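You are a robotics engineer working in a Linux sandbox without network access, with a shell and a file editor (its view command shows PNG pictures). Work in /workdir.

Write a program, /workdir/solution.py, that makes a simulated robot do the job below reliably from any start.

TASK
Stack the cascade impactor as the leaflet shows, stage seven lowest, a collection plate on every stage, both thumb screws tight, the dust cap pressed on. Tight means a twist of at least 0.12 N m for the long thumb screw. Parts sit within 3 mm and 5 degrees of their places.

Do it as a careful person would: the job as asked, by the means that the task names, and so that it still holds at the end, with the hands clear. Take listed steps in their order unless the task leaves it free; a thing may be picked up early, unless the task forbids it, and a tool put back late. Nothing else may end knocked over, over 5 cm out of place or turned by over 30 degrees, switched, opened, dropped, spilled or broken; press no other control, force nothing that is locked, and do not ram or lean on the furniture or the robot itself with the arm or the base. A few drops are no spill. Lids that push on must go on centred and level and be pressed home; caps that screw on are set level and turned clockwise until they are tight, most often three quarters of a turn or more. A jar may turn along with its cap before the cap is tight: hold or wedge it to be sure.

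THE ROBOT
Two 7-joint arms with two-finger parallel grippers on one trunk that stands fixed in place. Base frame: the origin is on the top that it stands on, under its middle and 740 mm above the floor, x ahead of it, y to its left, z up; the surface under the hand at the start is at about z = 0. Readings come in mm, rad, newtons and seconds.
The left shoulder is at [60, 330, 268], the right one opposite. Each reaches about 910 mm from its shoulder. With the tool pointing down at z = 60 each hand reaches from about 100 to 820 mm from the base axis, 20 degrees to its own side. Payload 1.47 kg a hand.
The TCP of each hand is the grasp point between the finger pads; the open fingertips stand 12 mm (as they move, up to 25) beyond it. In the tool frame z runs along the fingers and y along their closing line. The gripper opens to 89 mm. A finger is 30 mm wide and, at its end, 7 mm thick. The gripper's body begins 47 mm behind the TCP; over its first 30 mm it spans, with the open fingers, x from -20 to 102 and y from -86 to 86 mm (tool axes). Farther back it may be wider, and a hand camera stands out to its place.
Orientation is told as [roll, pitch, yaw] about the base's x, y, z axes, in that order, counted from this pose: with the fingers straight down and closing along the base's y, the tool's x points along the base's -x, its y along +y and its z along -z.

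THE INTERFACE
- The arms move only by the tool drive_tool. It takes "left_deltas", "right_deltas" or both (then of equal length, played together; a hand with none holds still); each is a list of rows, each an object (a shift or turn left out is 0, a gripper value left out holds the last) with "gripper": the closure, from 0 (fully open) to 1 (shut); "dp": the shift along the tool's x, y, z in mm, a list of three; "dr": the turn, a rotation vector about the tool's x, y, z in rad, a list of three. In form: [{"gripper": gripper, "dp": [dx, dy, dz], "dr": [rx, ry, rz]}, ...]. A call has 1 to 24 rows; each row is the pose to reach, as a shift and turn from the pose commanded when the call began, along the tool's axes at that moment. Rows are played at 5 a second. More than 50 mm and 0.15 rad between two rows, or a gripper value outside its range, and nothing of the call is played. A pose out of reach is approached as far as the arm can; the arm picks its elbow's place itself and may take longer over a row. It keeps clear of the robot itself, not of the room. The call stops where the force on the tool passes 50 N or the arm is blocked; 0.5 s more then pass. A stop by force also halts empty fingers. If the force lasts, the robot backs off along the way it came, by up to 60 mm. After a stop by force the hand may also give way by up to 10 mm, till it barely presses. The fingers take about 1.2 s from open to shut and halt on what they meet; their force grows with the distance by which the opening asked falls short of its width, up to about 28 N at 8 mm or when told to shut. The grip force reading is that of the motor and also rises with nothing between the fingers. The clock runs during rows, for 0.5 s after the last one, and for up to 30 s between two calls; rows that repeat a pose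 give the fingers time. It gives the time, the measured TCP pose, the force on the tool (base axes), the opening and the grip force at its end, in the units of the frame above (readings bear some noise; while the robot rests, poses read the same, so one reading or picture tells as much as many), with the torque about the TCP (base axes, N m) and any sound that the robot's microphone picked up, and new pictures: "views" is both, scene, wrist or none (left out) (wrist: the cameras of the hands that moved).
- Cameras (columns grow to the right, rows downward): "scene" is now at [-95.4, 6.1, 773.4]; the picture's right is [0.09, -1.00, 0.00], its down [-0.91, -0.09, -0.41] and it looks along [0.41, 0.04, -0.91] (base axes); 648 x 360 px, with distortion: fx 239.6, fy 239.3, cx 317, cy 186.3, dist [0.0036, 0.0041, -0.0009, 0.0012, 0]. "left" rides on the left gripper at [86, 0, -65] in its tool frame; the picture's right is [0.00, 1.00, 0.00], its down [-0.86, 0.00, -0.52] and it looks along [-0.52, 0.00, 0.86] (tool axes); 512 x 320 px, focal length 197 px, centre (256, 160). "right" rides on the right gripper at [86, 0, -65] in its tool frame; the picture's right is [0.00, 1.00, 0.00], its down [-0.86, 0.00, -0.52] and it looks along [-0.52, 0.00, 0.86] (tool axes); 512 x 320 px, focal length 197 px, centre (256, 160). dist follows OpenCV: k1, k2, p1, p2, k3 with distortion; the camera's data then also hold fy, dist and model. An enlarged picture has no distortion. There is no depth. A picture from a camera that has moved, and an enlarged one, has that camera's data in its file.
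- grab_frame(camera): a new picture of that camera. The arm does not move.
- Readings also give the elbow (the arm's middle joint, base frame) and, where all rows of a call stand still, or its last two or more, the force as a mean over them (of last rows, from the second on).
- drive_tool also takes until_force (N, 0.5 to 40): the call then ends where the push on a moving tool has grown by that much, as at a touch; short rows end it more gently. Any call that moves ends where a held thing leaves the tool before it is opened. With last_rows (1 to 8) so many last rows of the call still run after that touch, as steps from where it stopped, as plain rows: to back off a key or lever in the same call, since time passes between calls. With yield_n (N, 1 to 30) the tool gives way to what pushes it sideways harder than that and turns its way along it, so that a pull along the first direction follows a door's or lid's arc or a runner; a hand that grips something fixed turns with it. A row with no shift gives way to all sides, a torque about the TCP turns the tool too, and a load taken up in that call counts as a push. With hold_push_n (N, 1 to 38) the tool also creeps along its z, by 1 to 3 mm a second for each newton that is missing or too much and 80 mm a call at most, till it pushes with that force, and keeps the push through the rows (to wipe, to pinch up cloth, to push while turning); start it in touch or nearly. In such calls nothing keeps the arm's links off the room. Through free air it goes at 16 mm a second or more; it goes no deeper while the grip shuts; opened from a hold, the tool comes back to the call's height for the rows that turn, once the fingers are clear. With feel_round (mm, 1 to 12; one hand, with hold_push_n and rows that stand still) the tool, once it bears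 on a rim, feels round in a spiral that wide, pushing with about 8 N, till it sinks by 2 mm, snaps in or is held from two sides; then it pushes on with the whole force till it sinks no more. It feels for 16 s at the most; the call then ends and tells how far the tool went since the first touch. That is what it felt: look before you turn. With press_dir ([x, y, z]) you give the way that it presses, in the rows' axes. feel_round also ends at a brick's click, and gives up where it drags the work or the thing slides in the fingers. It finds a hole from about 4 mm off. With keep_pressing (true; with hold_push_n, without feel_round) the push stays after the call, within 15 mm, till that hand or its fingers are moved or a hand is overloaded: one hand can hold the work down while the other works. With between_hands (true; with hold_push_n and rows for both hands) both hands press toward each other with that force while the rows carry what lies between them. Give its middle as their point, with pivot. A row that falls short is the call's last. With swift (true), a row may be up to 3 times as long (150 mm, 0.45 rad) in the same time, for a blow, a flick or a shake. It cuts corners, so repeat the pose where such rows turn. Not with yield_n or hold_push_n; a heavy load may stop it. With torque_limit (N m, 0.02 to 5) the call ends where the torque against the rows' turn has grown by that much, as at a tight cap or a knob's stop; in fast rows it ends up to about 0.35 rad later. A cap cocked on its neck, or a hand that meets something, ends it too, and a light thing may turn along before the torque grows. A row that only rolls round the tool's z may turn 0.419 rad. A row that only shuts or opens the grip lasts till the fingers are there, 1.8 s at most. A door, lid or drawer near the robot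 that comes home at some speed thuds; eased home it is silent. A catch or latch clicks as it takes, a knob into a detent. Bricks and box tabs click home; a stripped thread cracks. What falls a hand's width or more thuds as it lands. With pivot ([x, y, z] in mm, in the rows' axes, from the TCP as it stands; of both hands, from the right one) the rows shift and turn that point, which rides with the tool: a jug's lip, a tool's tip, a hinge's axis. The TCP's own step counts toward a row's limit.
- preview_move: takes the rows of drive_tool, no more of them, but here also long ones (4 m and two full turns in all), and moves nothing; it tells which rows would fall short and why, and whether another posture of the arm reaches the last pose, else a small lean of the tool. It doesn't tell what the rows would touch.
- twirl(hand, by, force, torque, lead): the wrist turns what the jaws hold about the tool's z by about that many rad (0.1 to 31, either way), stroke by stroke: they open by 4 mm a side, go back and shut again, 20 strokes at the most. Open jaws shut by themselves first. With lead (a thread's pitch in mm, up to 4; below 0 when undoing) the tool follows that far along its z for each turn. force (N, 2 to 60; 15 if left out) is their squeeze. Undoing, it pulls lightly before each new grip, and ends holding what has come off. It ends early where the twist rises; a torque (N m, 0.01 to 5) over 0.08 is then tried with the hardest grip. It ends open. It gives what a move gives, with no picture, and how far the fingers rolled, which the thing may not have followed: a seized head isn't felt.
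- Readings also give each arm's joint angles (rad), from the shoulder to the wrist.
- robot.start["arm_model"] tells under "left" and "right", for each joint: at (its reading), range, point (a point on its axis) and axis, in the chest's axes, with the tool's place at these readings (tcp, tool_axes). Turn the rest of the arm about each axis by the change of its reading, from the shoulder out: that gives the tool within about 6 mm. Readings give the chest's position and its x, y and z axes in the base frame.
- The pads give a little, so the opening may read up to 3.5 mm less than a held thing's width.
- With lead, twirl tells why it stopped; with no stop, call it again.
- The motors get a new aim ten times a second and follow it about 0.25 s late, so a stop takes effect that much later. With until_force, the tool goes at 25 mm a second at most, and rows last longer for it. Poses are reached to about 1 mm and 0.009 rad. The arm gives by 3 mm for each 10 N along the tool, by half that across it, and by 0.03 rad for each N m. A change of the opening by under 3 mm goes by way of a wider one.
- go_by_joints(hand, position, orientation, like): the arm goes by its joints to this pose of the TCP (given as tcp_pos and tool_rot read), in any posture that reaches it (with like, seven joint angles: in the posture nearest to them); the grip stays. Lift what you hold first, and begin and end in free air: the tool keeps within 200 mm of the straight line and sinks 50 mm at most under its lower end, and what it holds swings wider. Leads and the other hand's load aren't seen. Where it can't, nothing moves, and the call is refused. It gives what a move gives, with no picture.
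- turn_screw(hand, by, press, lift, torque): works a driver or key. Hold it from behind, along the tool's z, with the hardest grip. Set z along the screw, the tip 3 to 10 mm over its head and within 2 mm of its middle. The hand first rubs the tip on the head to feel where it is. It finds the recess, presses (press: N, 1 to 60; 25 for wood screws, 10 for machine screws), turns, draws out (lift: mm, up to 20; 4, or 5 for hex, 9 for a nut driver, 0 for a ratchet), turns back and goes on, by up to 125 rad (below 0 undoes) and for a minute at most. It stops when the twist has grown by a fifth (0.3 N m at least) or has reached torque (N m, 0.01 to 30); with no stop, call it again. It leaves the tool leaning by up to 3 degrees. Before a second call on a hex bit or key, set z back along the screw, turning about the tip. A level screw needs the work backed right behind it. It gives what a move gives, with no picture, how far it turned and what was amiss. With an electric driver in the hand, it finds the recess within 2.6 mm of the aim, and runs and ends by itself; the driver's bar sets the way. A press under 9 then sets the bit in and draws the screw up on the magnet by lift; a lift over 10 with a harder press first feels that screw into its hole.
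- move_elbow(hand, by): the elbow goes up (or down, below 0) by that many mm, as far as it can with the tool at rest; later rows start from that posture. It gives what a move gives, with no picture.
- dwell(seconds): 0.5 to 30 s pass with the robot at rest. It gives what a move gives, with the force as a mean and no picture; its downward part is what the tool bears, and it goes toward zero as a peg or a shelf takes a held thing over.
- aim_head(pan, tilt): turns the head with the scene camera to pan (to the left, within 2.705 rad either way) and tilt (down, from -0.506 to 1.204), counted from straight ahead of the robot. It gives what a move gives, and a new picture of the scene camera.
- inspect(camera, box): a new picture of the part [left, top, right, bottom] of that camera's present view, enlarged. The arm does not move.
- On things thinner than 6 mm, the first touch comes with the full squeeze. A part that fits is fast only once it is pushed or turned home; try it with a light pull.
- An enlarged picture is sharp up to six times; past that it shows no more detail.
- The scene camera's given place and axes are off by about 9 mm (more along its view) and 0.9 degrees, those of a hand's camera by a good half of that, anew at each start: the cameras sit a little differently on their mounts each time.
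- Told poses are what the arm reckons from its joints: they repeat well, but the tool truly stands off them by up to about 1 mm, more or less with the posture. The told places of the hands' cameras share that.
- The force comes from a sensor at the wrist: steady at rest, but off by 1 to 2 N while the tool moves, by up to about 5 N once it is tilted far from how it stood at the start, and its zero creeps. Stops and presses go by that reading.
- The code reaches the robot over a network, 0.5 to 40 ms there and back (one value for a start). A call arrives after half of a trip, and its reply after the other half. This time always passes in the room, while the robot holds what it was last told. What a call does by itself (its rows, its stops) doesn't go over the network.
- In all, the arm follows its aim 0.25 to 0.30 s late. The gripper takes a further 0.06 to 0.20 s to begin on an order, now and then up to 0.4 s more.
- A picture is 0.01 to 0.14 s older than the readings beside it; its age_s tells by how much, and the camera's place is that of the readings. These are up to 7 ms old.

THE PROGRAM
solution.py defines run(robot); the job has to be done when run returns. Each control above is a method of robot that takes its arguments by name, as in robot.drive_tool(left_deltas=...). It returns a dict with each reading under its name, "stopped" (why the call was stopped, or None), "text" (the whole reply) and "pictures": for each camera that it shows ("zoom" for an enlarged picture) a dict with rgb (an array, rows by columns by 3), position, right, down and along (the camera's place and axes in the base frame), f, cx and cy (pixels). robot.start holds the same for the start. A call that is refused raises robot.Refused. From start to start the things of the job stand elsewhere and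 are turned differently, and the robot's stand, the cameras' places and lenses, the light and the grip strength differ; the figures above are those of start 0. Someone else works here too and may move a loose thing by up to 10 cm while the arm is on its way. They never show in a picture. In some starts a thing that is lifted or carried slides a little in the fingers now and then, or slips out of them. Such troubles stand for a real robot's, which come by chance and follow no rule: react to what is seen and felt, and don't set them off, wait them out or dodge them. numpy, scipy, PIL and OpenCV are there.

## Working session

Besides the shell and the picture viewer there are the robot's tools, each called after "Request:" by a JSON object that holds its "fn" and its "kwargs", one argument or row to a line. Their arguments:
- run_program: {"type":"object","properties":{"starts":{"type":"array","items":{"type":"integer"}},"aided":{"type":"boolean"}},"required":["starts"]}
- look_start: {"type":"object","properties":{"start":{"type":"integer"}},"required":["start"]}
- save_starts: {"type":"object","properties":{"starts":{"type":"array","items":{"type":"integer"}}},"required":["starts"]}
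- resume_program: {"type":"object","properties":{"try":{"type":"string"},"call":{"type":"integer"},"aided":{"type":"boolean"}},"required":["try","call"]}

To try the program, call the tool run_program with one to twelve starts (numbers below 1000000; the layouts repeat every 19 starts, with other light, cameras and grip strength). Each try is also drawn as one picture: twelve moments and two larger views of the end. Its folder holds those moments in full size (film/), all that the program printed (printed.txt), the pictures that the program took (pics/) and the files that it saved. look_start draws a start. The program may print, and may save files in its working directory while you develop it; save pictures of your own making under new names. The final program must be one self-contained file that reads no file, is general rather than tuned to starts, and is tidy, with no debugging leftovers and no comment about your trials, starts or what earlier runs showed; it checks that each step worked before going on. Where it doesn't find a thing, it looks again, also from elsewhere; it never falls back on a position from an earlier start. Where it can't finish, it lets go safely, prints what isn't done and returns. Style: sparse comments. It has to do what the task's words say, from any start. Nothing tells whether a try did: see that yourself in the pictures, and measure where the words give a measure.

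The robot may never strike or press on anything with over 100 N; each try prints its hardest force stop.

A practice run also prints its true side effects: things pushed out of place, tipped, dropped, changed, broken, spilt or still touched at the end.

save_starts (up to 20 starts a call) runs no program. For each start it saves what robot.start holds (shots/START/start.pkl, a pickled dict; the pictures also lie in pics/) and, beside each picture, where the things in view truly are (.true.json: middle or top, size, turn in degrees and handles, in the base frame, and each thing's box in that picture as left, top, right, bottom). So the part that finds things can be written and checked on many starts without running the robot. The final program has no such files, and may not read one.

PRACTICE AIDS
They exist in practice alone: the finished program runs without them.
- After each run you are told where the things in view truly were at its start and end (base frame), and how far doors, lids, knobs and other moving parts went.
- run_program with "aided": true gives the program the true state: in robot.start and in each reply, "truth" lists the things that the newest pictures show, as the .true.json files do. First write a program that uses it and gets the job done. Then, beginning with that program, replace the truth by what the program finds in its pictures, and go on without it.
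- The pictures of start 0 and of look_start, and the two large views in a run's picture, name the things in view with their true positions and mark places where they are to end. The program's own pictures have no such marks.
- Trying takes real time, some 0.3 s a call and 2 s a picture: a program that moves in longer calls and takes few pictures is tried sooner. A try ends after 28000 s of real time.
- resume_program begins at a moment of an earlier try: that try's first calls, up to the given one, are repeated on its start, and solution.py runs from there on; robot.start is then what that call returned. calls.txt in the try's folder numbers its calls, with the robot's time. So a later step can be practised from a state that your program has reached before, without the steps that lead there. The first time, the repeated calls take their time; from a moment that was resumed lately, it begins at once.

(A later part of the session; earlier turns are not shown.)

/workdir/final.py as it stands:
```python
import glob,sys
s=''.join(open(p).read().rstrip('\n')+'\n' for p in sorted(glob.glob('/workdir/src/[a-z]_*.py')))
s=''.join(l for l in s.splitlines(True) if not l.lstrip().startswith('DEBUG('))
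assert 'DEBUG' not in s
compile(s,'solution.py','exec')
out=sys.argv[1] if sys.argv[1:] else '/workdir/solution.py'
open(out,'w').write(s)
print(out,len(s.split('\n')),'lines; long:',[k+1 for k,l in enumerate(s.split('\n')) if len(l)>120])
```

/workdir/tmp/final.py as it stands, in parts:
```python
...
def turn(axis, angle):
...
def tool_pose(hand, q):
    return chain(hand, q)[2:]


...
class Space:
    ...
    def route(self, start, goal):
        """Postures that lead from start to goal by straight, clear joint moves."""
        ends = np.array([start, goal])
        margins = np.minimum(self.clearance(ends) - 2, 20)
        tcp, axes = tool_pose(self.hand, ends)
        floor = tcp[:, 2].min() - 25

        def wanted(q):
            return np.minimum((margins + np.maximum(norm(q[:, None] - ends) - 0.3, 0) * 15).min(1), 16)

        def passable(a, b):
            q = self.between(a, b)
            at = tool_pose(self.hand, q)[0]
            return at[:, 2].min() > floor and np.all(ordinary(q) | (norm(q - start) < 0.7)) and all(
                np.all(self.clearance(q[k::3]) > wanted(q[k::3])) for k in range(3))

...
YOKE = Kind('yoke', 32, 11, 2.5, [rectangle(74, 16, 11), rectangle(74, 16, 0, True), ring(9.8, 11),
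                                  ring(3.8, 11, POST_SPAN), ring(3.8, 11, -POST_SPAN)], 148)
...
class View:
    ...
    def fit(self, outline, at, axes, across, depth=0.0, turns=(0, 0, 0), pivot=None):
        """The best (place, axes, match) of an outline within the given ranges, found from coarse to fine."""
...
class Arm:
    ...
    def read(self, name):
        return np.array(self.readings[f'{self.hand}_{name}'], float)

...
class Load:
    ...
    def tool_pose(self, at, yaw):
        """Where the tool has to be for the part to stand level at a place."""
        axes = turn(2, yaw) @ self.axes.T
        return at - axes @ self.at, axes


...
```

```bash
cd /workdir && sed -n 1050,1540p solution.py
```

```text
            space = Space(arm.hand, tool, blocks, fixed)
            for tcp, axes, cost in poses:
                stops = tcp + np.outer(heights, way_up(without, axes))
                if not hand_fits(tool, stops[0], stops[-1], axes, blocks):
                    continue
                q = postures(arm.hand, stops[-1], axes)
                q = q[ordinary(q)]
                q = q[np.argsort(awkwardness(q))[::2]]
                track = q[:, None]
                for stop in stops[-2::-1] if lift else []:
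                    if len(track):
                        q, reached = follow(arm.hand, track[:, 0], stop, axes)
                        track = np.concatenate([q[:, None], track], 1)[reached]
                if len(track):
                    gaps = space.clearance(track.reshape(-1, 7)).reshape(len(track), -1).min(1)
                    costs = cost + (awkwardness(track[:, 0]) + awkwardness(track[:, -1])) / 2
                    for failed in self.failed_ways:
                        if failed.arm is arm and norm(failed.tcp - tcp) < 30:
                            costs += 2 * np.exp(-norm(track[:, -1] - failed.postures[-1]) ** 2)
                            costs += 0.2 + 0.3 * (failed.axes[:, 2] @ axes[:, 2] > 0.99)
                    costs += crowding(gaps)
                    ways += [Way(arm, costs[k], tcp, axes, tool, track[k]) for k in np.argsort(costs)[:7:3]
                             if costs[k] < np.inf]
        best = None
        for way in sorted(ways, key=lambda w: w.cost)[:40]:
            if best and way.cost > best.cost - 0.05:
                break
            self.make_room(way)
            if way.cost < (best.cost if best else np.inf):
                best = way
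        return best

    def approach(self, way):
        """Brings the arm to the top of a way; tells whether it is there and can go down."""
        arm = way.arm
        for by_way_of_park in (False, True):
            with suppress(Blocked):
                if by_way_of_park:
                    self.withdraw(arm)
                self.go(self.other(arm), way.park)
                self.go(arm, way.postures[-1])
                if len(way.postures) == 1 or arm.reaches(way.tcp, way.axes):
                    return True
                break
        self.failed_ways.append(way)
        return False

    def withdraw(self, arm):
        """Parks an arm where it is out of the other's way."""
        parks = self.parks(arm)
        parks = parks[np.argsort(np.sin(parks[:, 0]) > 0.5, kind='stable')]
        for park in parks[self.space(arm).clearance(parks) > 10][:7:2]:
            with suppress(Blocked):
                return self.go(arm, park)
        raise Blocked(f'the {arm.hand} arm cannot withdraw')

    # looking

    def in_sight(self, view, points, spheres):
        rays, centres = points - view.position, spheres[:, :3] - view.position
        along = np.maximum(unit(rays) @ centres.T, 0)
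        outside = norm(centres) > spheres[:, 3] + 20
        hidden = ((norm(centres) ** 2 - along ** 2 < spheres[:, 3] ** 2) & (along < norm(rays)[:, None]) & outside)
        heights = np.maximum(np.array([0, 30, 55, 100, 160, 230])[:, None], points[:, 2])
        steps = points + rays * ((heights - points[:, 2]) / np.minimum(rays[:, 2], -1))[..., None]
        walls = self.fixtures + MAST_FOOT
        return view.frames(points) & ~hidden.any(1) & (block_distance(steps, walls).min(0) > -5)

    def covered(self, view, cells, spheres, zoom=1):
        """The places at which a view would show a part whole and large enough."""
        good = legible(view, cells, zoom)
        for corner in 24 * grid([-1, 1], [-1, 1], [0.3]):
            good[good] = self.in_sight(view, cells[good] + corner, spheres)
        return good

    def screens(self):
        """Spheres that hide what lies behind them."""
        stack = [np.r_[thing.at + 9 * UP, 30] for thing in self.stack if thing.kind in (STAGE, CONE, YOKE)]
        knobs = [np.r_[thing.at + 135 * UP, 17] for thing in self.things + self.stack if thing.kind is SCREW]
        return np.vstack([self.body(arm) for arm in self.arms] + [MAST] + stack + knobs)

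    def scan(self, view, rough):
        """Brings the map up to date with what a view shows."""
        spheres = self.screens()
        self.unseen[self.covered(view, self.cells, spheres)] *= 0.03
        self.things = [thing for thing in self.things if rough or thing.kind in (BASE, SCREW)
                       or not self.covered(view, thing.at[None], spheres)[0] or not bare(view, thing.at, 30)]
        for found in detect(view, lambda points: self.in_sight(view, points, spheres), 25 if rough else 5)[::-1]:
            found.rough = rough
            self.note(found)

    def note(self, found):
        if self.stack and (found.kind is BASE or overlap(found, self.named('base')[0])):
            return
        if found.kind is FILTER and self.stack:
            found.kind = PLATE
        if found.kind is not FILTER and self.lacking(found.name) < 1:
            return
        rivals = [thing for thing in self.things if (thing.kind is SCREW) == (found.kind is SCREW) and (
            overlap(thing, found) or found.resembles(thing) and apart(thing.at, found.at) < 36)]
        if not all(found.outranks(thing) for thing in rivals):
            return
        if found.kind in (PLATE, FILTER):
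            found.filter_votes += 0.9 * sum(thing.filter_votes for thing in rivals)
            found.kind = FILTER if found.filter_votes > 0 and not self.stack else PLATE
        found.relayed = any(thing.relayed for thing in rivals)
        self.things = [thing for thing in self.things if thing not in rivals] + [found]
        if found.kind not in (PLATE, FILTER):
            near = [thing for thing in self.named(found.name) if apart(thing.at, found.at) < 190 or thing.kind is BASE]
            for moved in near[::-1][self.lacking(found.name):]:
                self.things.remove(moved)
        screws = [thing.at * [1, 1, 0] for thing in self.named('screw')]
        if len(screws) == 2 and abs(apart(*screws) - 70) < 15:
            self.screw_stand = [block(np.mean(screws, 0), STAND_FLOOR, 3, (60, 35), bearing(screws[1] - screws[0]))]
            self.screw_stand += [block(at, STAND_HEIGHT, 12) for at in screws]

    def lacking(self, name):
        """How many parts of this name should still be on the table."""
        used = self.stack + [arm.load.thing for arm in self.arms if arm.load]
        return PARTS.count(name) - sum(thing.name == name for thing in used)

    def mosaic(self, whole, zoom, take):
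        """One large view, pieced together from enlarged pictures."""
        view = View(whole.position, whole.axes, whole.f * zoom, (whole.centre + 0.5) * zoom - 0.5,
                    cv2.resize(whole.rgb, None, fx=zoom, fy=zoom, interpolation=cv2.INTER_CUBIC))
        size = whole.size / zoom * 1.06
        for corner in grid(*np.linspace(0, whole.size - size, zoom).T):
            tile = take(np.r_[corner, corner + size].astype(int).tolist())
            scale = view.f / tile.f
            warp = np.c_[np.eye(2) * scale, view.centre - (tile.centre - 3) * scale]
            sharp = cv2.warpAffine(tile.rgb[3:-3, 3:-3], warp, tuple(view.size.tolist()), borderValue=[np.nan] * 3)
            inside = ~np.isnan(sharp)
            view.rgb[inside] = sharp[inside] * view.rgb[inside].mean() / sharp[inside].mean()
        return view

    def overview(self, pan):
        """What the head sees, at the camera's own size and enlarged."""
        view = View.of(self.call('aim_head', pan=pan, tilt=HEAD_TILT)['pictures']['scene'])
        sharp = self.mosaic(view, 3, lambda box: View.of(
            self.call('inspect', camera='scene', box=box)['pictures']['zoom']))
        view.rgb = cv2.resize(sharp.rgb, tuple(view.size.tolist()), interpolation=cv2.INTER_AREA)
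        return view, sharp

    def survey(self):
        for arm in self.arms:
            azimuth = bearing(arm.pose[0] - shoulder(arm.hand)) * joint_signs(arm.hand)[0]
            arm.jump(DRAWN_IN + [azimuth, 0, 0, 0, 0, 0, arm.joints[6]])
            arm.jump(PARKED + azimuth * np.eye(7)[0])
        for pan in (0.0, 0.5, -0.5):
            view, sharp = self.overview(pan)
            leaflet = find_leaflet(view)
            if leaflet:
                break
        else:
            raise Trouble('the leaflet and the wall behind it are not in sight')
        wall, facing = find_wall(view, *leaflet)
        self.fixtures = leaflet_blocks(*leaflet) + [block(wall + 500 * heading(facing), 2000, 0, (500, 2000), facing)]
        cells = grid(np.arange(-330, 880, 30.0), np.arange(-930, 931, 30.0), [0.0])
        in_reach = np.min([apart(cells, shoulder(hand)) for hand in SIDE], 0) < 800
        on_table = ((wall - cells) @ heading(facing) < TABLE_DEPTH) & (block_distance(cells, self.blocks()) > 10)
        self.cells = cells[in_reach & on_table]
        self.unseen = np.ones(len(self.cells))
        self.scan(sharp, True)
        for _ in range(8):
            if all(len(self.named(name)) >= PARTS.count(name) for name in PARTS):
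                break
            self.look_elsewhere()
        self.on_table += [thing.at for thing in self.things] + [leaflet[0]]

    def look_elsewhere(self):
        """Looks with a hand's camera from where it shows the most of what is least known."""
        places = np.array([thing.at for thing in self.things] + [np.zeros(3)])
        weights = self.unseen * (np.exp(-apart(self.cells[:, None], places).min(1) / 90) + 0.01)
        likely = np.argsort(-weights)[:160]
        outlooks = []
        for arm in self.arms:
            fixed = np.vstack([self.body(a)[:COLUMN] for a in self.arms] + [MAST])
            tool = arm.spheres()
            for azimuth, radius, twist in grid(np.arange(-2.8, 2.9, 0.4), [240, 370, 500], [-1.5, 0, 1.5]):
                tcp = shoulder(arm.hand) * [1, 1, 0] + radius * heading(azimuth) + 330 * UP
                axes = down(azimuth + np.pi + twist)
                spheres = np.vstack([fixed, np.c_[tcp + tool[:, :3] @ axes.T, tool[:, 3]]])
                shown = likely[self.covered(arm.camera(tcp, axes), self.cells[likely], spheres, 2)]
                outlooks.append((weights[shown].sum(), arm, tcp, axes, shown))
        for _, arm, tcp, axes, shown in sorted(outlooks, key=lambda outlook: -outlook[0]):
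            way = self.plan([arm], [(tcp, axes, 0)], arm.spheres(), 0)
            if way and way.cost < 1.2 and self.approach(way):
                self.unseen[shown] *= 0.5
                return self.scan(self.mosaic(arm.picture(), 2, arm.picture), not arm.calibrated)


# ---------------------------------------------------------------- taking parts up and setting them down

YAWS = np.arange(24) * np.pi / 12
LEANS = ([0.0], [-0.2, 0.25], [-0.4, 0.5, 0.75])
FINGER_GAP = 11.0
RELAY_COST = 0.8


def grasp_pose(kind, at, axes):
    """The TCP for a grasp; leaning fingers take the part near their lower corner."""
    dip = axes[2, 0]
    contact = np.array([-np.clip(40 * dip, -8, 8), 0, fingertip(kind.width)])
    return at + (kind.bite + 5 * abs(dip)) * UP - axes @ contact


def lean_cost(lean):
    return abs(lean) + 0.4 * (abs(lean) > 0.1) + 0.15 * (lean > 0.1)


def grasp_poses(thing, lean):
    yaws = thing.yaw + np.array([0, np.pi]) if thing.kind is YOKE else YAWS
    return [(grasp_pose(thing.kind, thing.at, axes), axes, lean_cost(lean)) for axes in down(yaws, lean)]


def fingers_for(kind):
    return hand_spheres(kind.width + FINGER_GAP, kind.width)


def ideal_load(kind, lean):
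    at, axes = np.zeros(3), down(0, lean)
    return Load(Thing(kind, at), (grasp_pose(kind, at, axes), axes), at, np.eye(3))


def yaw_of(axes):
    return bearing(axes[:, 1]) - np.pi / 2


class Handling(Bench):
    def calibrate(self, arm):
        """Finds how the camera sits on the hand by looking at one part from several sides."""
        marks = [thing for thing in self.things if thing.kind not in (BASE, YOKE)]
        for mark in sorted(marks, key=lambda t: abs(apart(t.at, shoulder(arm.hand)) - 380) - 300 * (t.kind is STAGE)):
            outward = bearing(mark.at - shoulder(arm.hand)) + np.pi
            tcp = mark.at + (mark.kind.height + 130) * UP
            ways = [self.plan([arm], [(tcp, down(outward + twist), 0)], arm.spheres(), 90) for twist in (-1.7, 0, 1.7)]
            if all(way and way.cost < 1 for way in ways):
                break
        else:
            raise Blocked(f'nothing to calibrate the {arm.hand} camera on')
        top = mark.kind.height * UP
        sightings = []
        for way in ways:
            for q in way.postures[[-1, 0]] if self.approach(way) else []:
                self.go(arm, q)
                view = arm.close_up(mark.at + mark.kind.outline[:, 0], 28 + mark.kind.border)
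                seen = examine(view, mark.kind, mark.at, 30, 30)
                if seen:
                    at = view.fit(seen.kind.outline, seen.at, np.eye(3), 2, 6)[0]
                    sightings.append((view.told, (at + top - view.position) @ view.axes))
                    mark.at[:2] = np.mean([told.position + told.axes @ point for told, point in sightings], 0)[:2]

        def misfit(x):
            rows = [x[:3] / [6, 6, 12], x[3:6] / 0.012, [(x[8] - mark.at[2] - top[2]) / 0.5]]
            for told, point in sightings:
                view = arm.mounted(told, x[:6])
                expected = (x[6:] - view.position) @ view.axes
                rows += [(expected[:2] / expected[2] * point[2] - point[:2]) / 0.12, [expected[2] - point[2]]]
            return np.concatenate(rows)

        fit = least_squares(misfit, np.r_[arm.mount, mark.at + top], loss='soft_l1', x_scale='jac')
        if len(sightings) < 5 or np.any(np.sort(np.abs(fit.fun[7:]))[-2:] > [6, 12]):
            self.doubt(mark.at)
            self.failed_ways += ways
            raise Trouble(f'the {arm.hand} camera could not be calibrated')
        arm.mount, arm.calibrated = fit.x[:6], True

    def reach(self, planner, opening):
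        """Brings an empty hand to the top of a way that the planner gives, and gives that way."""
        for way in filter(None, (planner() for _ in range(5))):
            if not way.arm.calibrated:
                self.calibrate(way.arm)
            elif way.arm.grip(opening) and self.approach(way):
                return way
        raise Blocked('no hand gets there')

    def doubt(self, at):
        self.unseen = np.maximum(self.unseen, 20 * np.exp(-(apart(self.cells, at) / 110) ** 2))

    def find(self, name):
        for look in range(8):
            if self.named(name):
                return self.named(name)
            if look == 2:
                for arm in self.arms:
                    with suppress(Blocked):
                        self.withdraw(arm)
                self.unseen = np.maximum(self.unseen, 1)
                self.scan(self.overview(0.0)[1], True)
            else:
                self.look_elsewhere()
        raise Trouble(f'the {name} is nowhere to be seen')

    def plan_grasp(self, thing, arms, lean=0.0):
        lift = 80 if thing.kind is SCREW else HOVER
        return self.plan(arms, grasp_poses(thing, lean), fingers_for(thing.kind), lift, thing)

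    def plan_release(self, arms, load, at, yaws, lift=HOVER):
        poses = [(*load.tool_pose(at, yaw), lean_cost(load.lean)) for yaw in yaws]
        return self.plan(arms, poses, fingers_for(load.thing.kind), lift, raised=8)

    def placers(self, kind, goal, yaws, lift):
        """The (arm, lean) grasps with which a part can be put in its place, the best first, with their extra cost."""
        costs = {}
        for leans in LEANS:
            for arm, lean in product(self.arms, leans):
                way = self.plan_release([arm], ideal_load(kind, lean), goal, yaws, lift)
                if way and not (kind is SCREW and lean > 0.3):
                    costs[arm, lean] = way.cost
            if kind is not SCREW and min(costs.values(), default=9) < 1.4:
                break
        if not costs:
            raise Blocked(f'no hand gets at the place of the {kind.name}')
        return {grasp: costs[grasp] - min(costs.values()) for grasp in sorted(costs, key=costs.get)}

    def choose(self, things, placers):
        """The part to take and the way to it, by a grasp that can also place it where possible."""
        best, choice = np.inf, None
        for leans, thing in product(LEANS, things):
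            relay = np.inf if thing.kind is SCREW else RELAY_COST + 2 * thing.relayed
            for arm, lean in product(self.arms, leans):
                onward = min(placers.get((arm, lean), np.inf), relay)
                way = onward + lean_cost(lean) + 0.3 < best and self.plan_grasp(thing, [arm], lean)
                if way and way.cost + onward < best:
                    best, choice = way.cost + onward, (thing, way)
            if best < 1.4 + lean_cost(leans[0]) - any(lean for _, lean in list(placers)[:1]):
                break
        if not choice:
            raise Blocked(f'no hand gets at the {things[0].name}')
        return choice

    def pick(self, name, placers):
        """Takes a part up, and gives the arm that holds it."""
        for _ in range(9):
            base = self.find('base')[0]
            things = sorted(self.find(name), key=lambda t: (not t.relayed, apart(t.at, base.at)))
            thing, way = self.choose(things, placers)
            arm, kind, planned = way.arm, thing.kind, thing.at.copy()
            if not arm.calibrated:
                self.calibrate(arm)
                continue
            arm.grip(max(kind.width + FINGER_GAP, 50))
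            if not self.approach(way):
                continue
            self.scan(arm.picture(), False)
            thing = min(self.named(name) or [thing], key=lambda t: apart(t.at, planned))
            if apart(thing.at, planned) > 25:
                continue
            slack = 22 if thing.rough else 8
            view = arm.close_up(thing.at + kind.outline[:, 0] @ turn(2, thing.yaw).T, slack + kind.border)
            seen = examine(view, kind, thing.at, slack, 4, thing.yaw)
            if not seen or not seen.resembles(thing):
                self.things = [t for t in self.things if t is not thing]
                self.doubt(planned)
                continue
            top = seen.at + kind.height * UP
            seen.at = view.on_plane(view.pixels(top), planned[2] + kind.height) - kind.height * UP
            self.note(seen)
            if thing in self.things:
                self.things[self.things.index(thing)] = seen
            if seen.name == name:
                if self.take(arm, seen, way.axes):
                    return arm
                self.failed_ways.append(way)
        raise Trouble(f'the {name} could not be taken up')

    def grasp(self, arm, thing, axes):
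        """Shuts the fingers on a part that stands below the hand; goes back up if that does not work."""
        kind = thing.kind
        tcp, rise = grasp_pose(kind, thing.at, axes), way_up(thing, axes)
        above = tcp + (arm.aim[0] - tcp)[2] * rise
        if not hand_fits(fingers_for(kind), tcp, above, axes, self.blocks(thing), -1):
            return False
        if not (arm.reaches(tcp, axes) and arm.move(above, axes)):
            return False
        arm.grip(kind.width + FINGER_GAP)
        there = arm.move(tcp + 45 * rise, step=20) and arm.move(tcp, step=5, until_force=5)
        if there:
            arm.settle(np.zeros(3), tcp, 0.8, level=True)
        width = arm.grip(0) if there else 0
        if -4.5 < width - kind.width < 1.5:
            return True
        arm.grip(kind.width + FINGER_GAP)
        arm.move(above)
        return False

    def take(self, arm, thing, axes):
        """Grasps a part and lifts it; tells whether that worked."""
        if thing.kind is YOKE:
            axes = turn(2, wrap(thing.yaw - yaw_of(axes), np.pi)) @ axes
        height = arm.aim[0][2]
        if not self.grasp(arm, thing, axes):
            return False
        self.things = [other for other in self.things if other is not thing]
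        arm.load = Load(thing, arm.pose, thing.at, turn(2, yaw_of(axes)))
        arm.load.at[1], arm.load.axes = 0, axes.T @ turn(2, yaw_of(axes))
        arm.shift((height - arm.aim[0][2]) * way_up(thing, axes), step=12)
        return True

    def check_load(self, arm):
        """Measures how the part sits in the fingers."""
        load, kind = arm.load, arm.load.thing.kind
        if not arm.holds():
            raise Dropped(f'the {load.thing.name} has slipped out')
        tcp, axes = arm.pose
        view = arm.close_up(tcp + (load.at + kind.outline[:, 0] @ load.axes.T) @ axes.T, kind.border + 3)
        tcp, axes = view.tool
        at, turned, score = view.fit(kind.outline, tcp + axes @ load.at, axes @ load.axes, (14, 1.5), 8)
        tipped = view.fit(kind.outline, at, turned, (3, 0.5), 4, (0, 0.3, 0))
        if kind is not SCREW and tipped[2] > 1.15 * score and norm(rotvec(turned.T @ tipped[1])) > 0.03:
            at, turned, score = tipped
        if score < 0.15:
            raise Trouble(f'the {load.thing.name} sits badly in the fingers')
        arm.load = Load(load.thing, view.tool, at, turned)
        if kind is SCREW:
            self.check_tip(arm, arm.close_up(at, 30), 22)

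    def check_tip(self, arm, view, slack):
        """Measures how the held screw slants."""
        tcp, axes = view.tool
        at, turned = tcp + axes @ arm.load.at, axes @ arm.load.axes
        tip, _, score = view.fit(SCREW_TIP, at, turned, slack, pivot=np.zeros(3))
        if score < 0.2:
            raise Trouble('the screw sits badly in the fingers')
        knob = at + SCREW.height * turned[:, 2]
        up = unit(knob - tip)
        arm.load = Load(arm.load.thing, view.tool, knob - SCREW.height * up, spin(np.cross(turned[:, 2], up)) @ turned)

    def lower(self, arm, goal, yaw, entry, force=5.0):
        """Lowers the load until it touches, and tells how far above the goal that is."""
        tcp, axes = arm.load.tool_pose(goal, yaw)
        if not (arm.move(np.r_[tcp[:2], arm.aim[0][2]], axes) and arm.move(tcp + (entry + 22) * UP, step=15)):
            raise Trouble(f'the way down with the {arm.load.thing.name} was cut short')
        if arm.move(tcp + entry * UP, step=4, until_force=force):
            arm.settle(arm.load.at, goal)
            arm.shift(-(entry + 4) * UP, step=0.8, until_force=force)
        return arm.height_over(goal)

    def let_go(self, arm, rise=HOVER):
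        thing, arm.load = arm.load.thing, None
        arm.grip(thing.kind.width + FINGER_GAP)
        arm.shift(rise * UP, step=15)
        return thing

    def room(self, kind, spots, yaws):
        """The gap round a part that is set down at each of these spots with each of these turns."""
        along = np.unique(np.linspace(-0.55, 0.55, 5) * (kind.length - kind.width))
        points = spots[..., None, None, :] + heading(yaws)[:, None] * along[:, None] - 20 * UP
        return block_distance(points, self.blocks()).min(-1) - kind.width / 2

    def free_spots(self, kind, arms):
        hull = cv2.convexHull(np.array(self.on_table)[:, :2].astype(np.float32))
        cells = grid(np.arange(100, 650, 12.0), np.arange(-650, 651, 12.0), [0.0])
        cells = cells[[cv2.pointPolygonTest(hull, tuple(cell[:2]), False) > 0 for cell in cells]]
        cells = cells[apart(cells, self.named('base')[0].at) > 120]
        room = self.room(kind, cells, YAWS[:12 if kind is YOKE else 1]).max(1)
        from_tall = block_distance(cells + 70 * UP, [b for b in self.blocks() if b[-1] > 70])
        strain = sum(np.maximum(np.abs(apart(cells, shoulder(arm.hand)) - 400) - 120, 0) for arm in arms)
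        merit = np.minimum(room, 35) + np.minimum(from_tall, 140) / 2 - strain / 4 - apart(cells, arms[0].pose[0]) / 50
        return distinct(cells[room > 10][np.argsort(-merit[room > 10])], 40, 10)

    def plan_put_down(self, arm, spot):
        kind = arm.load.thing.kind
        yaws = YAWS + wrap(arm.load.thing.yaw, YAWS[1])
        if kind is not SCREW:
            yaws = yaws[self.room(kind, spot, yaws) > 8]
        return self.plan_release([arm], arm.load, spot, yaws)

    def good_spots(self, arm, placers):
        """Spots for the load, first those from which one of these grasps takes it on easily."""
        thing, grasps, spare = arm.load.thing, list(placers.items())[:3], []
        for spot in self.free_spots(thing.kind, [arm] + [taker for (taker, _), _ in grasps[:1]]):
            way = self.plan_put_down(arm, spot)
            if way:
                there = Thing(thing.kind, spot, yaw_of(way.axes))
                onward = [(self.plan_grasp(there, [taker], lean), extra - lean_cost(lean))
                          for (taker, lean), extra in grasps]
                cost = min((grasp.cost + extra if grasp else np.inf for grasp, extra in onward), default=0)
                cost += way.cost - lean_cost(arm.load.lean)
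                if cost < 1.5:
                    yield spot
                else:
                    spare.append((cost, spot))
        yield from (spot for _, spot in sorted(spare, key=lambda entry: entry[0])[:4])
        yield thing.at * [1, 1, 0]

    def set_aside(self, arm, placers):
        thing = arm.load.thing
        for spot in [thing.at] * 3 if thing.kind is SCREW else self.good_spots(arm, placers):
            way = self.plan_put_down(arm, spot)
            if not way or not self.approach(way):
```

```bash
cd /workdir && sed -n 1540,2000p solution.py
```

```text
            if not way or not self.approach(way):
                continue
            self.scan(arm.picture(), False)
            if thing.kind is not SCREW and self.room(thing.kind, spot, np.array([yaw_of(way.axes)])) < 4:
                continue
            self.check_load(arm)
            gap = self.lower(arm, spot, yaw_of(way.axes), STAND_HEIGHT if thing.kind is SCREW else 4)
            if gap > 4:
                arm.shift((HOVER - gap) * UP)
                continue
            self.let_go(arm)
            thing.at, thing.yaw, thing.relayed = spot.copy(), yaw_of(way.axes), True
            self.things.append(thing)
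            return
        raise Blocked(f'no free spot for the {thing.name}')


# ---------------------------------------------------------------- the job

STACKED = ['filter'] + [name for colour in STAGE_ORDER for name in (f'{colour} stage', 'plate')] + ['cone']
TIGHT = 0.18
BASE_SHIFT = 43.0
YOKE_TOP = SEAT_HEIGHT + len(STAGE_ORDER) * STAGE_PITCH + CONE_SHOULDER + YOKE.height
SCREW_START, SCREW_HOME, CAP_DEPTH = 71.0, 65.3, 11.0


def kind_of(name):
    return {'filter': FILTER, 'plate': PLATE, 'cone': CONE}.get(name, STAGE)


def limited(vector, length):
    return unit(vector) * min(norm(vector), length)


class Job(Handling):
    @property
    def base(self):
        return self.find('base')[0]

    def stacked(self, kind):
        return [thing for thing in self.stack if thing.kind is kind]

    def seat(self):
        """The middle of the shoulder on which the next stage rests."""
        stages = self.stacked(STAGE)
        return stages[-1].at + STAGE_PITCH * UP if stages else self.base.at + SEAT_HEIGHT * UP

    def locate(self, arm, outline, at, yaw=0.0, slack=8, sweep=0.0, depth=1.5):
        """The place and turn of an outline on the stack, whose height is known."""
        view = arm.close_up(at + outline[:, 0] @ turn(2, yaw).T, slack + 3)
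        found, axes, score = view.fit(outline, at, turn(2, yaw), slack, depth, (0, 0, sweep))
        if score < 0.18:
            raise Trouble('the stack is not as it should be')
        return found, yaw_of(axes)

    def locate_seat(self, arm):
        at = self.locate(arm, spigot(0), self.seat(), slack=8 if self.stack else 25)[0]
        if not self.stacked(STAGE):
            self.base.at[:2], self.base.rough = at[:2], False
        return at

    def locate_base(self, arm):
        self.locate_seat(arm)
        self.base.yaw = self.locate(arm, FOOTPRINT, self.base.at, self.base.yaw, 3, 0.45)[1]

    def fetch(self, name, kind, goal, yaws=lambda: YAWS, lift=HOVER):
        """Brings a part over its place, handing it on by way of the table where one grasp cannot do it."""
        for _ in range(3):
            placers = self.placers(kind, goal(), yaws(), lift)
            arm = next((arm for arm in self.arms if arm.load), None) or self.pick(name, placers)
            extra = min([cost for (taker, lean), cost in placers.items()
                         if taker is arm and abs(lean - arm.load.lean) < 0.1], default=np.inf)
            direct = kind is SCREW or extra <= RELAY_COST + 2 * arm.load.thing.relayed
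            for _ in range(4 * int(direct)):
                way = self.plan_release([arm], arm.load, goal(), yaws(), lift)
                if way and self.approach(way):
                    return arm, yaw_of(way.axes)
            self.set_aside(arm, self.placers(kind, goal(), yaws(), lift) if direct else placers)
        raise Trouble(f'the {name} could not be brought to its place')

    def site_cost(self, at):
        """How hard it is to work on a stack at this place."""
        base, here = self.base, self.base.at
        base.at = at
        ways = [self.plan_release(self.arms, ideal_load(STAGE, 0), at + z * UP, YAWS[::2]) for z in (34, 90, 125, 160)]
        ways += [self.plan_grasp(Thing(SCREW, self.post(side) + SCREW_HOME * UP), self.arms) for side in (1, -1)]
        base.at = here
        return np.mean([min(way.cost, 3) if way else 3 for way in ways])

    def reach_post(self, lag):
        """Brings a hand over one of the base's posts, by preference the one that lags more."""
        def planner():
            ways = [(self.plan_grasp(Thing(POST, self.post(side)), self.arms, lean), norm(lag(side)) / 5)
                    for side in (1, -1) for lean in (0.0, -0.2, 0.25, -0.4)]
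            return min(ways, key=lambda entry: entry[0].cost - entry[1] if entry[0] else np.inf)[0]

        way = self.reach(planner, POST.width + FINGER_GAP)
        self.scan(way.arm.picture(), False)
        self.locate_base(way.arm)
        return way, min((1, -1), key=lambda side: apart(self.post(side), way.tcp))

    def drag_post(self, way, side, by):
        arm = way.arm
        if not self.grasp(arm, Thing(POST, self.post(side)), way.axes):
            return self.failed_ways.append(way)
        self.base.relayed, start = True, arm.pose[0]
        arm.shift(by, step=3, until_force=25)
        self.base.at = self.base.at + (arm.pose[0] - start) * [0.7, 0.7, 0]
        arm.grip(POST.width + FINGER_GAP)
        arm.shift(HOVER * UP, step=15)
        self.locate_base(arm)

    def ease_base(self):
        """Walks the base a little way off an arm's column, where it stands too near to be worked on."""
        nearest = min(apart(self.post(side), shoulder(hand)) for side in (-1, 0, 1) for hand in SIDE)
        if self.base.relayed or nearest > 150:
            return
        self.base.rough = False
        way, side = self.reach_post(lambda side: np.zeros(3))
        here, yaw, blocks = self.base.at.copy(), self.base.yaw, self.blocks(self.base)
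        rim = rectangle(85, 45, 5)[:, 0] @ turn(2, yaw).T
        sites = [at for at in here + BASE_SHIFT * heading(YAWS) if block_distance(at + rim, blocks).min() > 8]
        site = min([here] + sites, key=self.site_cost)

        def lag(end):
            return site + end * POST_SPAN * heading(self.base.yaw + wrap(yaw - self.base.yaw, np.pi)) - self.post(end)

        for _ in range(6):
            by = limited(lag(side), np.clip(BASE_SHIFT / 2 + norm(lag(side)) - norm(lag(-side)), 0, BASE_SHIFT))
            if norm(by) < 6:
                return
            self.drag_post(way, side, by)
            if max(norm(lag(1)), norm(lag(-1))) < 9:
                return
            way, side = self.reach_post(lag)

    def prepare(self):
        if self.cells is None:
            self.survey()
        for arm in self.arms:
            with suppress(Blocked):
                if not arm.calibrated:
                    self.calibrate(arm)
        with suppress(Blocked):
            self.ease_base()

    def make_way(self):
        """Moves parts off that the growing stack would hem in."""
        for level, name in enumerate(STACKED + ['yoke', 'cap']):
            things = [t for t in self.named(name) if apart(t.at, self.base.at) < 150 and not t.relayed]
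            if not things or name == 'plate' or level <= len(self.stack):
                continue
            thing, fixtures = things[0], self.fixtures
            height = SEAT_HEIGHT + level * STAGE_PITCH / 2 if name in STACKED else YOKE_TOP + 20
            self.fixtures = fixtures + [block(self.base.at, height, 31)]
            if thing.kind is CAP:
                self.fixtures.append(block(self.base.at, height, 3, (74, 16), self.base.yaw))
            later = [self.plan_grasp(thing, self.arms, lean) for lean in (0.0, -0.2)]
            self.fixtures = fixtures
            now = self.plan_grasp(thing, self.arms)
            hemmed_in = now and all(not way or way.cost > now.cost + 1.3 for way in later)
            if hemmed_in and len(self.free_spots(thing.kind, [now.arm])) > 2:
                placers = self.placers(thing.kind, self.base.at + 160 * UP, YAWS, HOVER)
                self.set_aside(self.pick(name, {}), placers)

    def stack_part(self, name):
        kind = kind_of(name)
        if kind is STAGE:
            self.make_way()
        inlay = kind in (PLATE, FILTER)
        rest = LUG_HEIGHT * UP * inlay
        arm, yaw = self.fetch(name, kind, lambda: self.seat() + rest)
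        for _ in range(4):
            self.check_load(arm)
            self.look_past_load(arm)
            goal = self.locate_seat(arm) + rest
            # the play of each joint is used to keep the stack plumb
            plumb = limited((self.base.at - goal) * [0.7, 0.7, 0], 0 if inlay else 0.45)
            gap = self.lower(arm, goal + plumb, yaw, 5 if inlay else 8)
            if gap > (2.2 if inlay else 3):
                arm.shift((HOVER - gap) * UP, step=15)
                continue
            thing = self.let_go(arm)
            at = self.locate(arm, kind.outline, goal)[0]
            if apart(at, goal) < 1.7:
                thing.at = np.r_[at[:2], (self.seat() + rest)[2]]
                return self.stack.append(thing)
            thing.at = at + 2 * UP
            if not self.take(arm, thing, arm.aim[1]):
                break
        raise Trouble(f'the {name} does not go into its seat')

    def look_past_load(self, arm):
        """Where the load hides what is below it, shifts the hand along its closing line to the freer side."""
        if arm.load.thing.kind is YOKE or arm.load.lean > 0.1:
            tcp, axes = arm.aim
            places = tcp + np.outer([85, -85, 60, -60], axes[:, 1])
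            q, reached = follow(arm.hand, np.array([arm.joints] * 4), places, axes)
            costs = np.where(reached, crowding(self.space(arm).clearance(q)), np.inf) + awkwardness(q) + [0, 0, 1, 1]
            if costs.min() < np.inf:
                arm.move(places[costs.argmin()])

    def fit_yoke(self):
        base, cone = self.base, self.stacked(CONE)[0]
        arm, yaw = self.fetch('yoke', YOKE, lambda: cone.at + CONE_SHOULDER * UP, lambda: base.yaw + YAWS[::12])
        for _ in range(4):
            self.look_past_load(arm)
            self.check_load(arm)
            goal = self.locate(arm, CONE.outline, cone.at)[0] + CONE_SHOULDER * UP
            foot, base.yaw = self.locate(arm, FOOTPRINT, base.at, base.yaw, 3, 0.12)
            base.at[:2], cone.at[:2] = foot[:2], goal[:2]
            yaw += wrap(base.yaw - yaw, np.pi)
            gap = self.lower(arm, goal, yaw, 33)
            if gap < 5:
                yoke = self.let_go(arm)
                yoke.at = cone.at + CONE_SHOULDER * UP
                yoke.yaw = self.locate(arm, YOKE.outline, yoke.at, base.yaw, 3, 0.12)[1]
                return self.stack.append(yoke)
            arm.shift((HOVER - gap) * UP, step=8)
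        raise Trouble('the yoke does not go over the tube')

    def post(self, side):
        return self.base.at + side * POST_SPAN * heading(self.base.yaw)

    def yoke_slope(self, arm, side):
        """How far the yoke's end at this side is tipped down."""
        yoke = self.stacked(YOKE)[0]
        view = arm.close_up(yoke.at + YOKE.outline[:, 0] @ turn(2, yoke.yaw).T)
        at, axes, score = view.fit(YOKE.outline, yoke.at, turn(2, yoke.yaw), 3, 0, (0, 0.12, 0.12))
        yoke.yaw = yaw_of(axes)
        return -side * axes[2, 0]

    def enter_yoke(self, arm, side, yaw):
        """Threads the held screw through the yoke, which would tip unfelt if the tip missed the hole."""
        yoke = self.stacked(YOKE)[0]
        for nudge in (0, 0, 0.7, -0.7, 1.4, -1.4):
            self.check_load(arm)
            level = self.yoke_slope(arm, side)
            hole = yoke.at + side * POST_SPAN * heading(yoke.yaw) + YOKE.height * UP
            arm.move(*arm.load.tool_pose(hole + 24 * UP, yaw), step=10)
            view = arm.close_up(hole, 15)
            self.check_tip(arm, view, 4)
            hole, _, score = view.fit(YOKE_HOLE, hole, np.eye(3), 5, pivot=np.zeros(3))
            if score < 0.2:
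                continue
            aim = hole + nudge * heading(yaw)
            arm.move(*arm.load.tool_pose(aim + 2.5 * UP, yaw), step=5)
            arm.settle(arm.load.at, aim, 0.2)
            if arm.shift(-6.5 * UP, step=0.8, until_force=3) and self.yoke_slope(arm, side) - level < 0.045:
                if arm.shift(-25 * UP, step=2, until_force=3):
                    return hole
            arm.move(arm.load.tool_pose(aim + 30 * UP, yaw)[0], step=3)
        raise Trouble('the screw does not go through the yoke')

    def insert_screw(self, side):
        arm, yaw = self.fetch('screw', SCREW, lambda: self.post(side) + SCREW_HOME * UP, lift=170)
        hole = self.enter_yoke(arm, side, yaw)
        along = heading(self.base.yaw)
        slant = (self.post(side) - hole) @ along
        post = self.post(side) - (slant - np.clip(slant, -1.5, 1.5)) * along
        arm.move(arm.load.tool_pose(post + (YOKE_TOP - 45) * UP, yaw)[0], step=4, until_force=3)
        for aim in [post, *(post + 2.5 * heading(YAWS[::6]))]:
            if arm.move(arm.load.tool_pose(aim + (POST_HEIGHT + 4) * UP, yaw)[0], step=5, until_force=4):
                arm.shift(-14 * UP, step=1, until_force=4)
            if abs(arm.height_over(post) - SCREW_START + 0.5) < 2.6:
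                break
            arm.shift(max(POST_HEIGHT + 4 - arm.height_over(post), 3) * UP, step=3)
        else:
            raise Trouble('the screw does not find its post')
        self.stack.append(Thing(SCREW, np.r_[hole[:2], SCREW_START]))
        self.let_go(arm, 80)

    def screw_at(self, side):
        return min(self.stacked(SCREW), key=lambda thing: apart(thing.at, self.post(side)))

    def reach_knob(self, screw):
        """Puts open fingers round a knob; gives the arm and the angles between which its hand can roll."""
        way = self.reach(lambda: self.plan_grasp(screw, self.arms), SCREW.width + FINGER_GAP)
        arm = way.arm
        view = arm.close_up(screw.at + SCREW.outline[:, 0], SCREW.border)
        seen = examine(view, SCREW, screw.at, 10)
        if seen and apart(seen.at, screw.at) < 5:
            screw.at = seen.at
        tcp = grasp_pose(SCREW, screw.at, DOWN)
        if not (arm.move(tcp + 20 * UP, step=15) and arm.move(tcp, step=4, until_force=5)):
            raise Trouble('the knob is not where it should be')
        arm.settle(np.zeros(3), tcp, 0.5)
        angles, sign = np.linspace(-2.8, 2.8, 57), joint_signs(arm.hand)[6]
        clear = self.space(arm, screw).clearance(np.c_[np.tile(arm.joints[:6], (57, 1)), sign * angles]) > 3
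        now = np.argmin(np.abs(angles - sign * arm.joints[6]))
        ends = []
        for onward in (-1, 1):
            free = angles[now::onward][np.logical_and.accumulate(clear[now::onward])]
            playable = (end for end in free[::-4] if arm.can_play(arm.roll_rows(end + 0.1 * onward)))
            ends.append(next(playable, angles[now]))
        if ends[1] - ends[0] < 1:
            self.failed_ways.append(way)
            raise Trouble('no room to turn the knob')
        return arm, *ends

    def run_down(self, side):
        """Spins a screw in with long, light strokes until it is nearly home."""
        screw = self.screw_at(side)
        arm, first, last = self.reach_knob(screw)
        while screw.at[2] > SCREW_HOME + 0.5:
            stroke = min(last - first, (screw.at[2] - SCREW_HOME - 0.3) / THREAD_PITCH * 2 * np.pi)
            arm.roll(first, SCREW.width + 8)
            if not arm.roll(first + stroke, SCREW.width - 3, torque_limit=0.08):
                break
            screw.at[2] -= stroke / (2 * np.pi) * THREAD_PITCH
            arm.grip(SCREW.width + 8)
            arm.shift(-stroke / (2 * np.pi) * THREAD_PITCH * UP)
        arm.grip(SCREW.width + FINGER_GAP)
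        arm.shift(80 * UP, step=15)

    def tighten(self, side):
        screw = self.screw_at(side)
        arm, first, last = self.reach_knob(screw)
        tcp, turned, tight = arm.aim[0], 0, False
        while turned < 45 and not tight:
            arm.move(tcp)
            arm.roll(first + 0.3, SCREW.width + 8)
            tight = arm.twirl(last - first - 0.5, TIGHT if turned < 20 else 0.8 * TIGHT)
            turned += last - first - 0.5
        arm.grip(SCREW.width + FINGER_GAP)
        arm.shift(50 * UP, step=15)
        screw.at[2] = SCREW_HOME
        proud = self.touch_top(arm, screw.at + SCREW.height * UP)
        screw.at[2] += np.clip(proud, 0, SCREW_START - SCREW_HOME)
        arm.shift(70 * UP, step=15)
        if not tight or proud > 2.5:
            raise Trouble('the screw is not tight')

    def touch_top(self, arm, top):
        """Touches a part with the shut fingers, and tells how much higher it is than it should be."""
        tcp = top + fingertip(4) * UP
        arm.grip(4)
        if arm.move(tcp + 25 * UP, step=15) and arm.move(tcp + 7 * UP, step=5, until_force=3):
            arm.shift(-12 * UP, step=0.8, until_force=3)
        return arm.pose[0][2] - tcp[2]

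    def put_cap(self):
        cone = self.stacked(CONE)[0]
        arm, yaw = self.fetch('cap', CAP, lambda: cone.at + (CONE.height - CAP_DEPTH) * UP)
        for _ in range(4):
            self.check_load(arm)
            self.look_past_load(arm)
            goal = self.locate(arm, TUBE_TOP, cone.at + CONE.height * UP, depth=0)[0] - CAP_DEPTH * UP
            gap = self.lower(arm, goal, yaw, CAP_DEPTH + 3)
            if gap < CAP_DEPTH / 2:
                cap = self.let_go(arm)
                cap.at = goal
                return self.stack.append(cap)
            arm.shift((HOVER - gap) * UP, step=15)
        raise Trouble('the cap does not go over the tube')

    def press_cap(self):
        cap = self.stacked(CAP)[0]
        arm = self.reach(lambda: self.plan_grasp(cap, self.arms), 50).arm
        top = self.locate(arm, CAP.outline, cap.at, depth=0)[0] + CAP.height * UP
        if self.touch_top(arm, top) < CAP_DEPTH / 2:
            arm.drive([{}] * 10, hold_push_n=22)
        proud, push = arm.pose[0][2] - fingertip(4) - top[2], arm.read('force')[2]
        arm.shift(HOVER * UP, step=15)
        if abs(proud) > 3 or push < 15:
            raise Trouble('the cap is not home')

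    def review_stack(self, name):
        """Looks whether the stack is still in its place, and whether the next part has come to lie on it."""
        arms = [arm for arm in self.arms if arm.calibrated and not arm.load]
        if not arms:
            return
        base, cones = self.base, self.stacked(CONE)
        crown, top = (TUBE_TOP, cones[0].at + CONE.height * UP) if cones else (spigot(0), self.seat())
        poses = [(top + 150 * UP, down(yaw, lean), -lean) for yaw in YAWS for lean in (0, -0.2)]
        arm = self.reach(lambda: self.plan(arms, poses, hand_spheres(60), 0), 60).arm
        whole = np.vstack([crown + np.outer([1, 0, 0], top[2] * UP), FOOTPRINT])
        view = arm.picture()
        fits = [view.fit(whole, base.at + by, turn(2, base.yaw), 16, 0, (0, 0, 0.5))
                for by in grid(*[np.arange(-105, 106, 30)] * 2, [0])]
        unmoved = view.fit(whole, base.at, turn(2, base.yaw), 6, 0, (0, 0, 0.05))
        for at, axes, _ in [unmoved] + sorted(fits, key=lambda fit: -fit[2])[:2]:
            at = at + top[2] * UP
            seen, _, score = arm.close_up(at + crown[:, 0]).fit(crown, at, np.eye(3), 6, 1.5)
            if score > 0.33:
                twist = wrap(yaw_of(axes) - base.yaw)
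                for thing in self.stack + [base] if apart(seen, top) > 3 else []:
                    thing.at, thing.yaw = np.r_[seen[:2], top[2]] + turn(2, twist) @ (thing.at - top), thing.yaw + twist
                break
        self.scan(view, False)
        if name in STACKED:
            kind = kind_of(name)
            at = self.seat() + 3 * UP
            seen = examine(arm.close_up(at + kind.outline[:, 0], 25), kind, at, 20, 2)
            if seen and seen.name == name and seen.score > 0.3:
                seen.relayed = True
                self.things.append(seen)

    def free_hands(self, keep=None):
        """Lifts the hands clear, and puts down what they still hold."""
        for arm in self.arms:
            arm.aim = arm.pose
            if arm.load and arm.call('dwell', seconds=1.5) and not arm.holds():
                arm.load = None
                self.doubt(arm.pose[0])
            if not arm.load and arm.opening < 30:
                arm.grip(min(arm.read('grip_width') + FINGER_GAP, FULL_OPENING))
            for _ in range(5):
                if self.space(arm).clearance(arm.joints)[0] < 10 and arm.pose[0][2] < 400 or arm.pose[0][2] < 130:
                    arm.shift(45 * UP, step=5)
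        for arm in self.arms:
            if arm.load and arm.load.thing.kind is not keep:
                self.set_aside(arm, {})

    def attempt(self, name, step):
        done, self.failed_ways = len(self.stack), []
        for trial in range(6):
            try:
                if trial:
                    self.free_hands(keep=SCREW)
                    with suppress(Blocked):
                        self.review_stack(name)
                return len(self.stack) > done or step()
            except Trouble as trouble:
                print(f'{name}: {trouble}')
        raise Trouble('gave up after six attempts')

    def give_up(self):
        try:
            self.free_hands()
        except Trouble:
            for arm in self.arms:
                if arm.load:
                    arm.load = None
                    arm.shift(-arm.pose[0][2] * UP, step=5, until_force=3)
                    arm.grip(FULL_OPENING)
                    arm.shift(HOVER * UP)

    def steps(self):
        steps = [('survey', self.prepare)] + [(name, partial(self.stack_part, name)) for name in STACKED]
        steps.append(('yoke', self.fit_yoke))
        for side in (1, -1):
            steps += [('screw', partial(self.insert_screw, side)), ('screwing in', partial(self.run_down, side))]
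        steps += [('tightening', partial(self.tighten, side)) for side in (-1, 1)]
        return steps + [('cap', self.put_cap), ('pressing the cap', self.press_cap)]


def run(robot):
    job = Job(robot)
    steps = job.steps()
    try:
        while steps:
            job.attempt(*steps[0])
            del steps[0]
        print('The impactor is assembled.')
    except Trouble as trouble:
        print(f"Stopped: {trouble}. Not done: {', '.join(name for name, _ in steps)}.")
        job.give_up()
```

```bash
cd /workdir && grep -n "tcp, axes = tool_pose(self.hand, ends)" src/*.py; grep -n "at, axes, score = view.fit(YOKE.outline" src/*.py
sed -i 's/        tcp, axes = tool_pose(self.hand, ends)\r\?$/        XXDEL/' src/a_geometry.py && python3 - <<'E'
import re
p='src/a_geometry.py'
s=open(p).read()
s=s.replace("        XXDEL\n        floor = tcp[:, 2].min() - 25\n","        floor = tool_pose(self.hand, ends)[0][:, 2].min() - 25\n")
open(p,'w').write(s)
p='src/g_job.py'
s=open(p).read()
s=s.replace("at, axes, score = view.fit(YOKE.outline, yoke.at, turn(2, yoke.yaw), 3, 0, (0, 0.12, 0.12))","axes = view.fit(YOKE.outline, yoke.at, turn(2, yoke.yaw), 3, 0, (0, 0.12, 0.12))[1]")
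open(p,'w').write(s)
E
grep -n XXDEL src/*.py; python3 final.py && python3 -m pyflakes solution.py 2>&1 | head; python3 -c "import ast;ast.parse(open('solution.py').read())"; ls runs | tail -8; grep -c FAILED tmp/synth1.txt; grep -v "FAILED WAY" tmp/synth1.txt | grep FAILED | cut -c1-300
```

```text
src/a_geometry.py:318:        tcp, axes = tool_pose(self.hand, ends)
src/g_job.py:221:        at, axes, score = view.fit(YOKE.outline, yoke.at, turn(2, yoke.yaw), 3, 0, (0, 0.12, 0.12))
/workdir/solution.py 1997 lines; long: []
python3.13: No module named pyflakes
028_start141
028_start150
028_start160
028_start169
029_start179
029_start188
029_start198
029_start207
23
1009 36s 335 96 gre:g1.3,r ora:relay,r yok:<TROUBLE yoke no hand gets at the yoke>,<TROUBLE yoke no hand gets at the yoke>,<TROUBLE yoke no hand gets at the yoke>,<TROUBLE yoke no hand gets at the yoke>,<TROUBLE y FAILED
1013 78s 492 126 fil:relay,r bla:relay,r pur:l1.4 blu:l1.2 pla:l1.2 pla:g1.2,relay,l pla:g2.1,relay,l pla:g2.1,relay,l scr:R1471/231/6,g1.7,R279/206/4,l(-0.40)1.4 scr:<TROUBLE screw no hand gets at the screw>,<TROUBLE screw no hand gets at the screw>,<TROUBLE screw no hand gets at the screw>,<TROUBL
```

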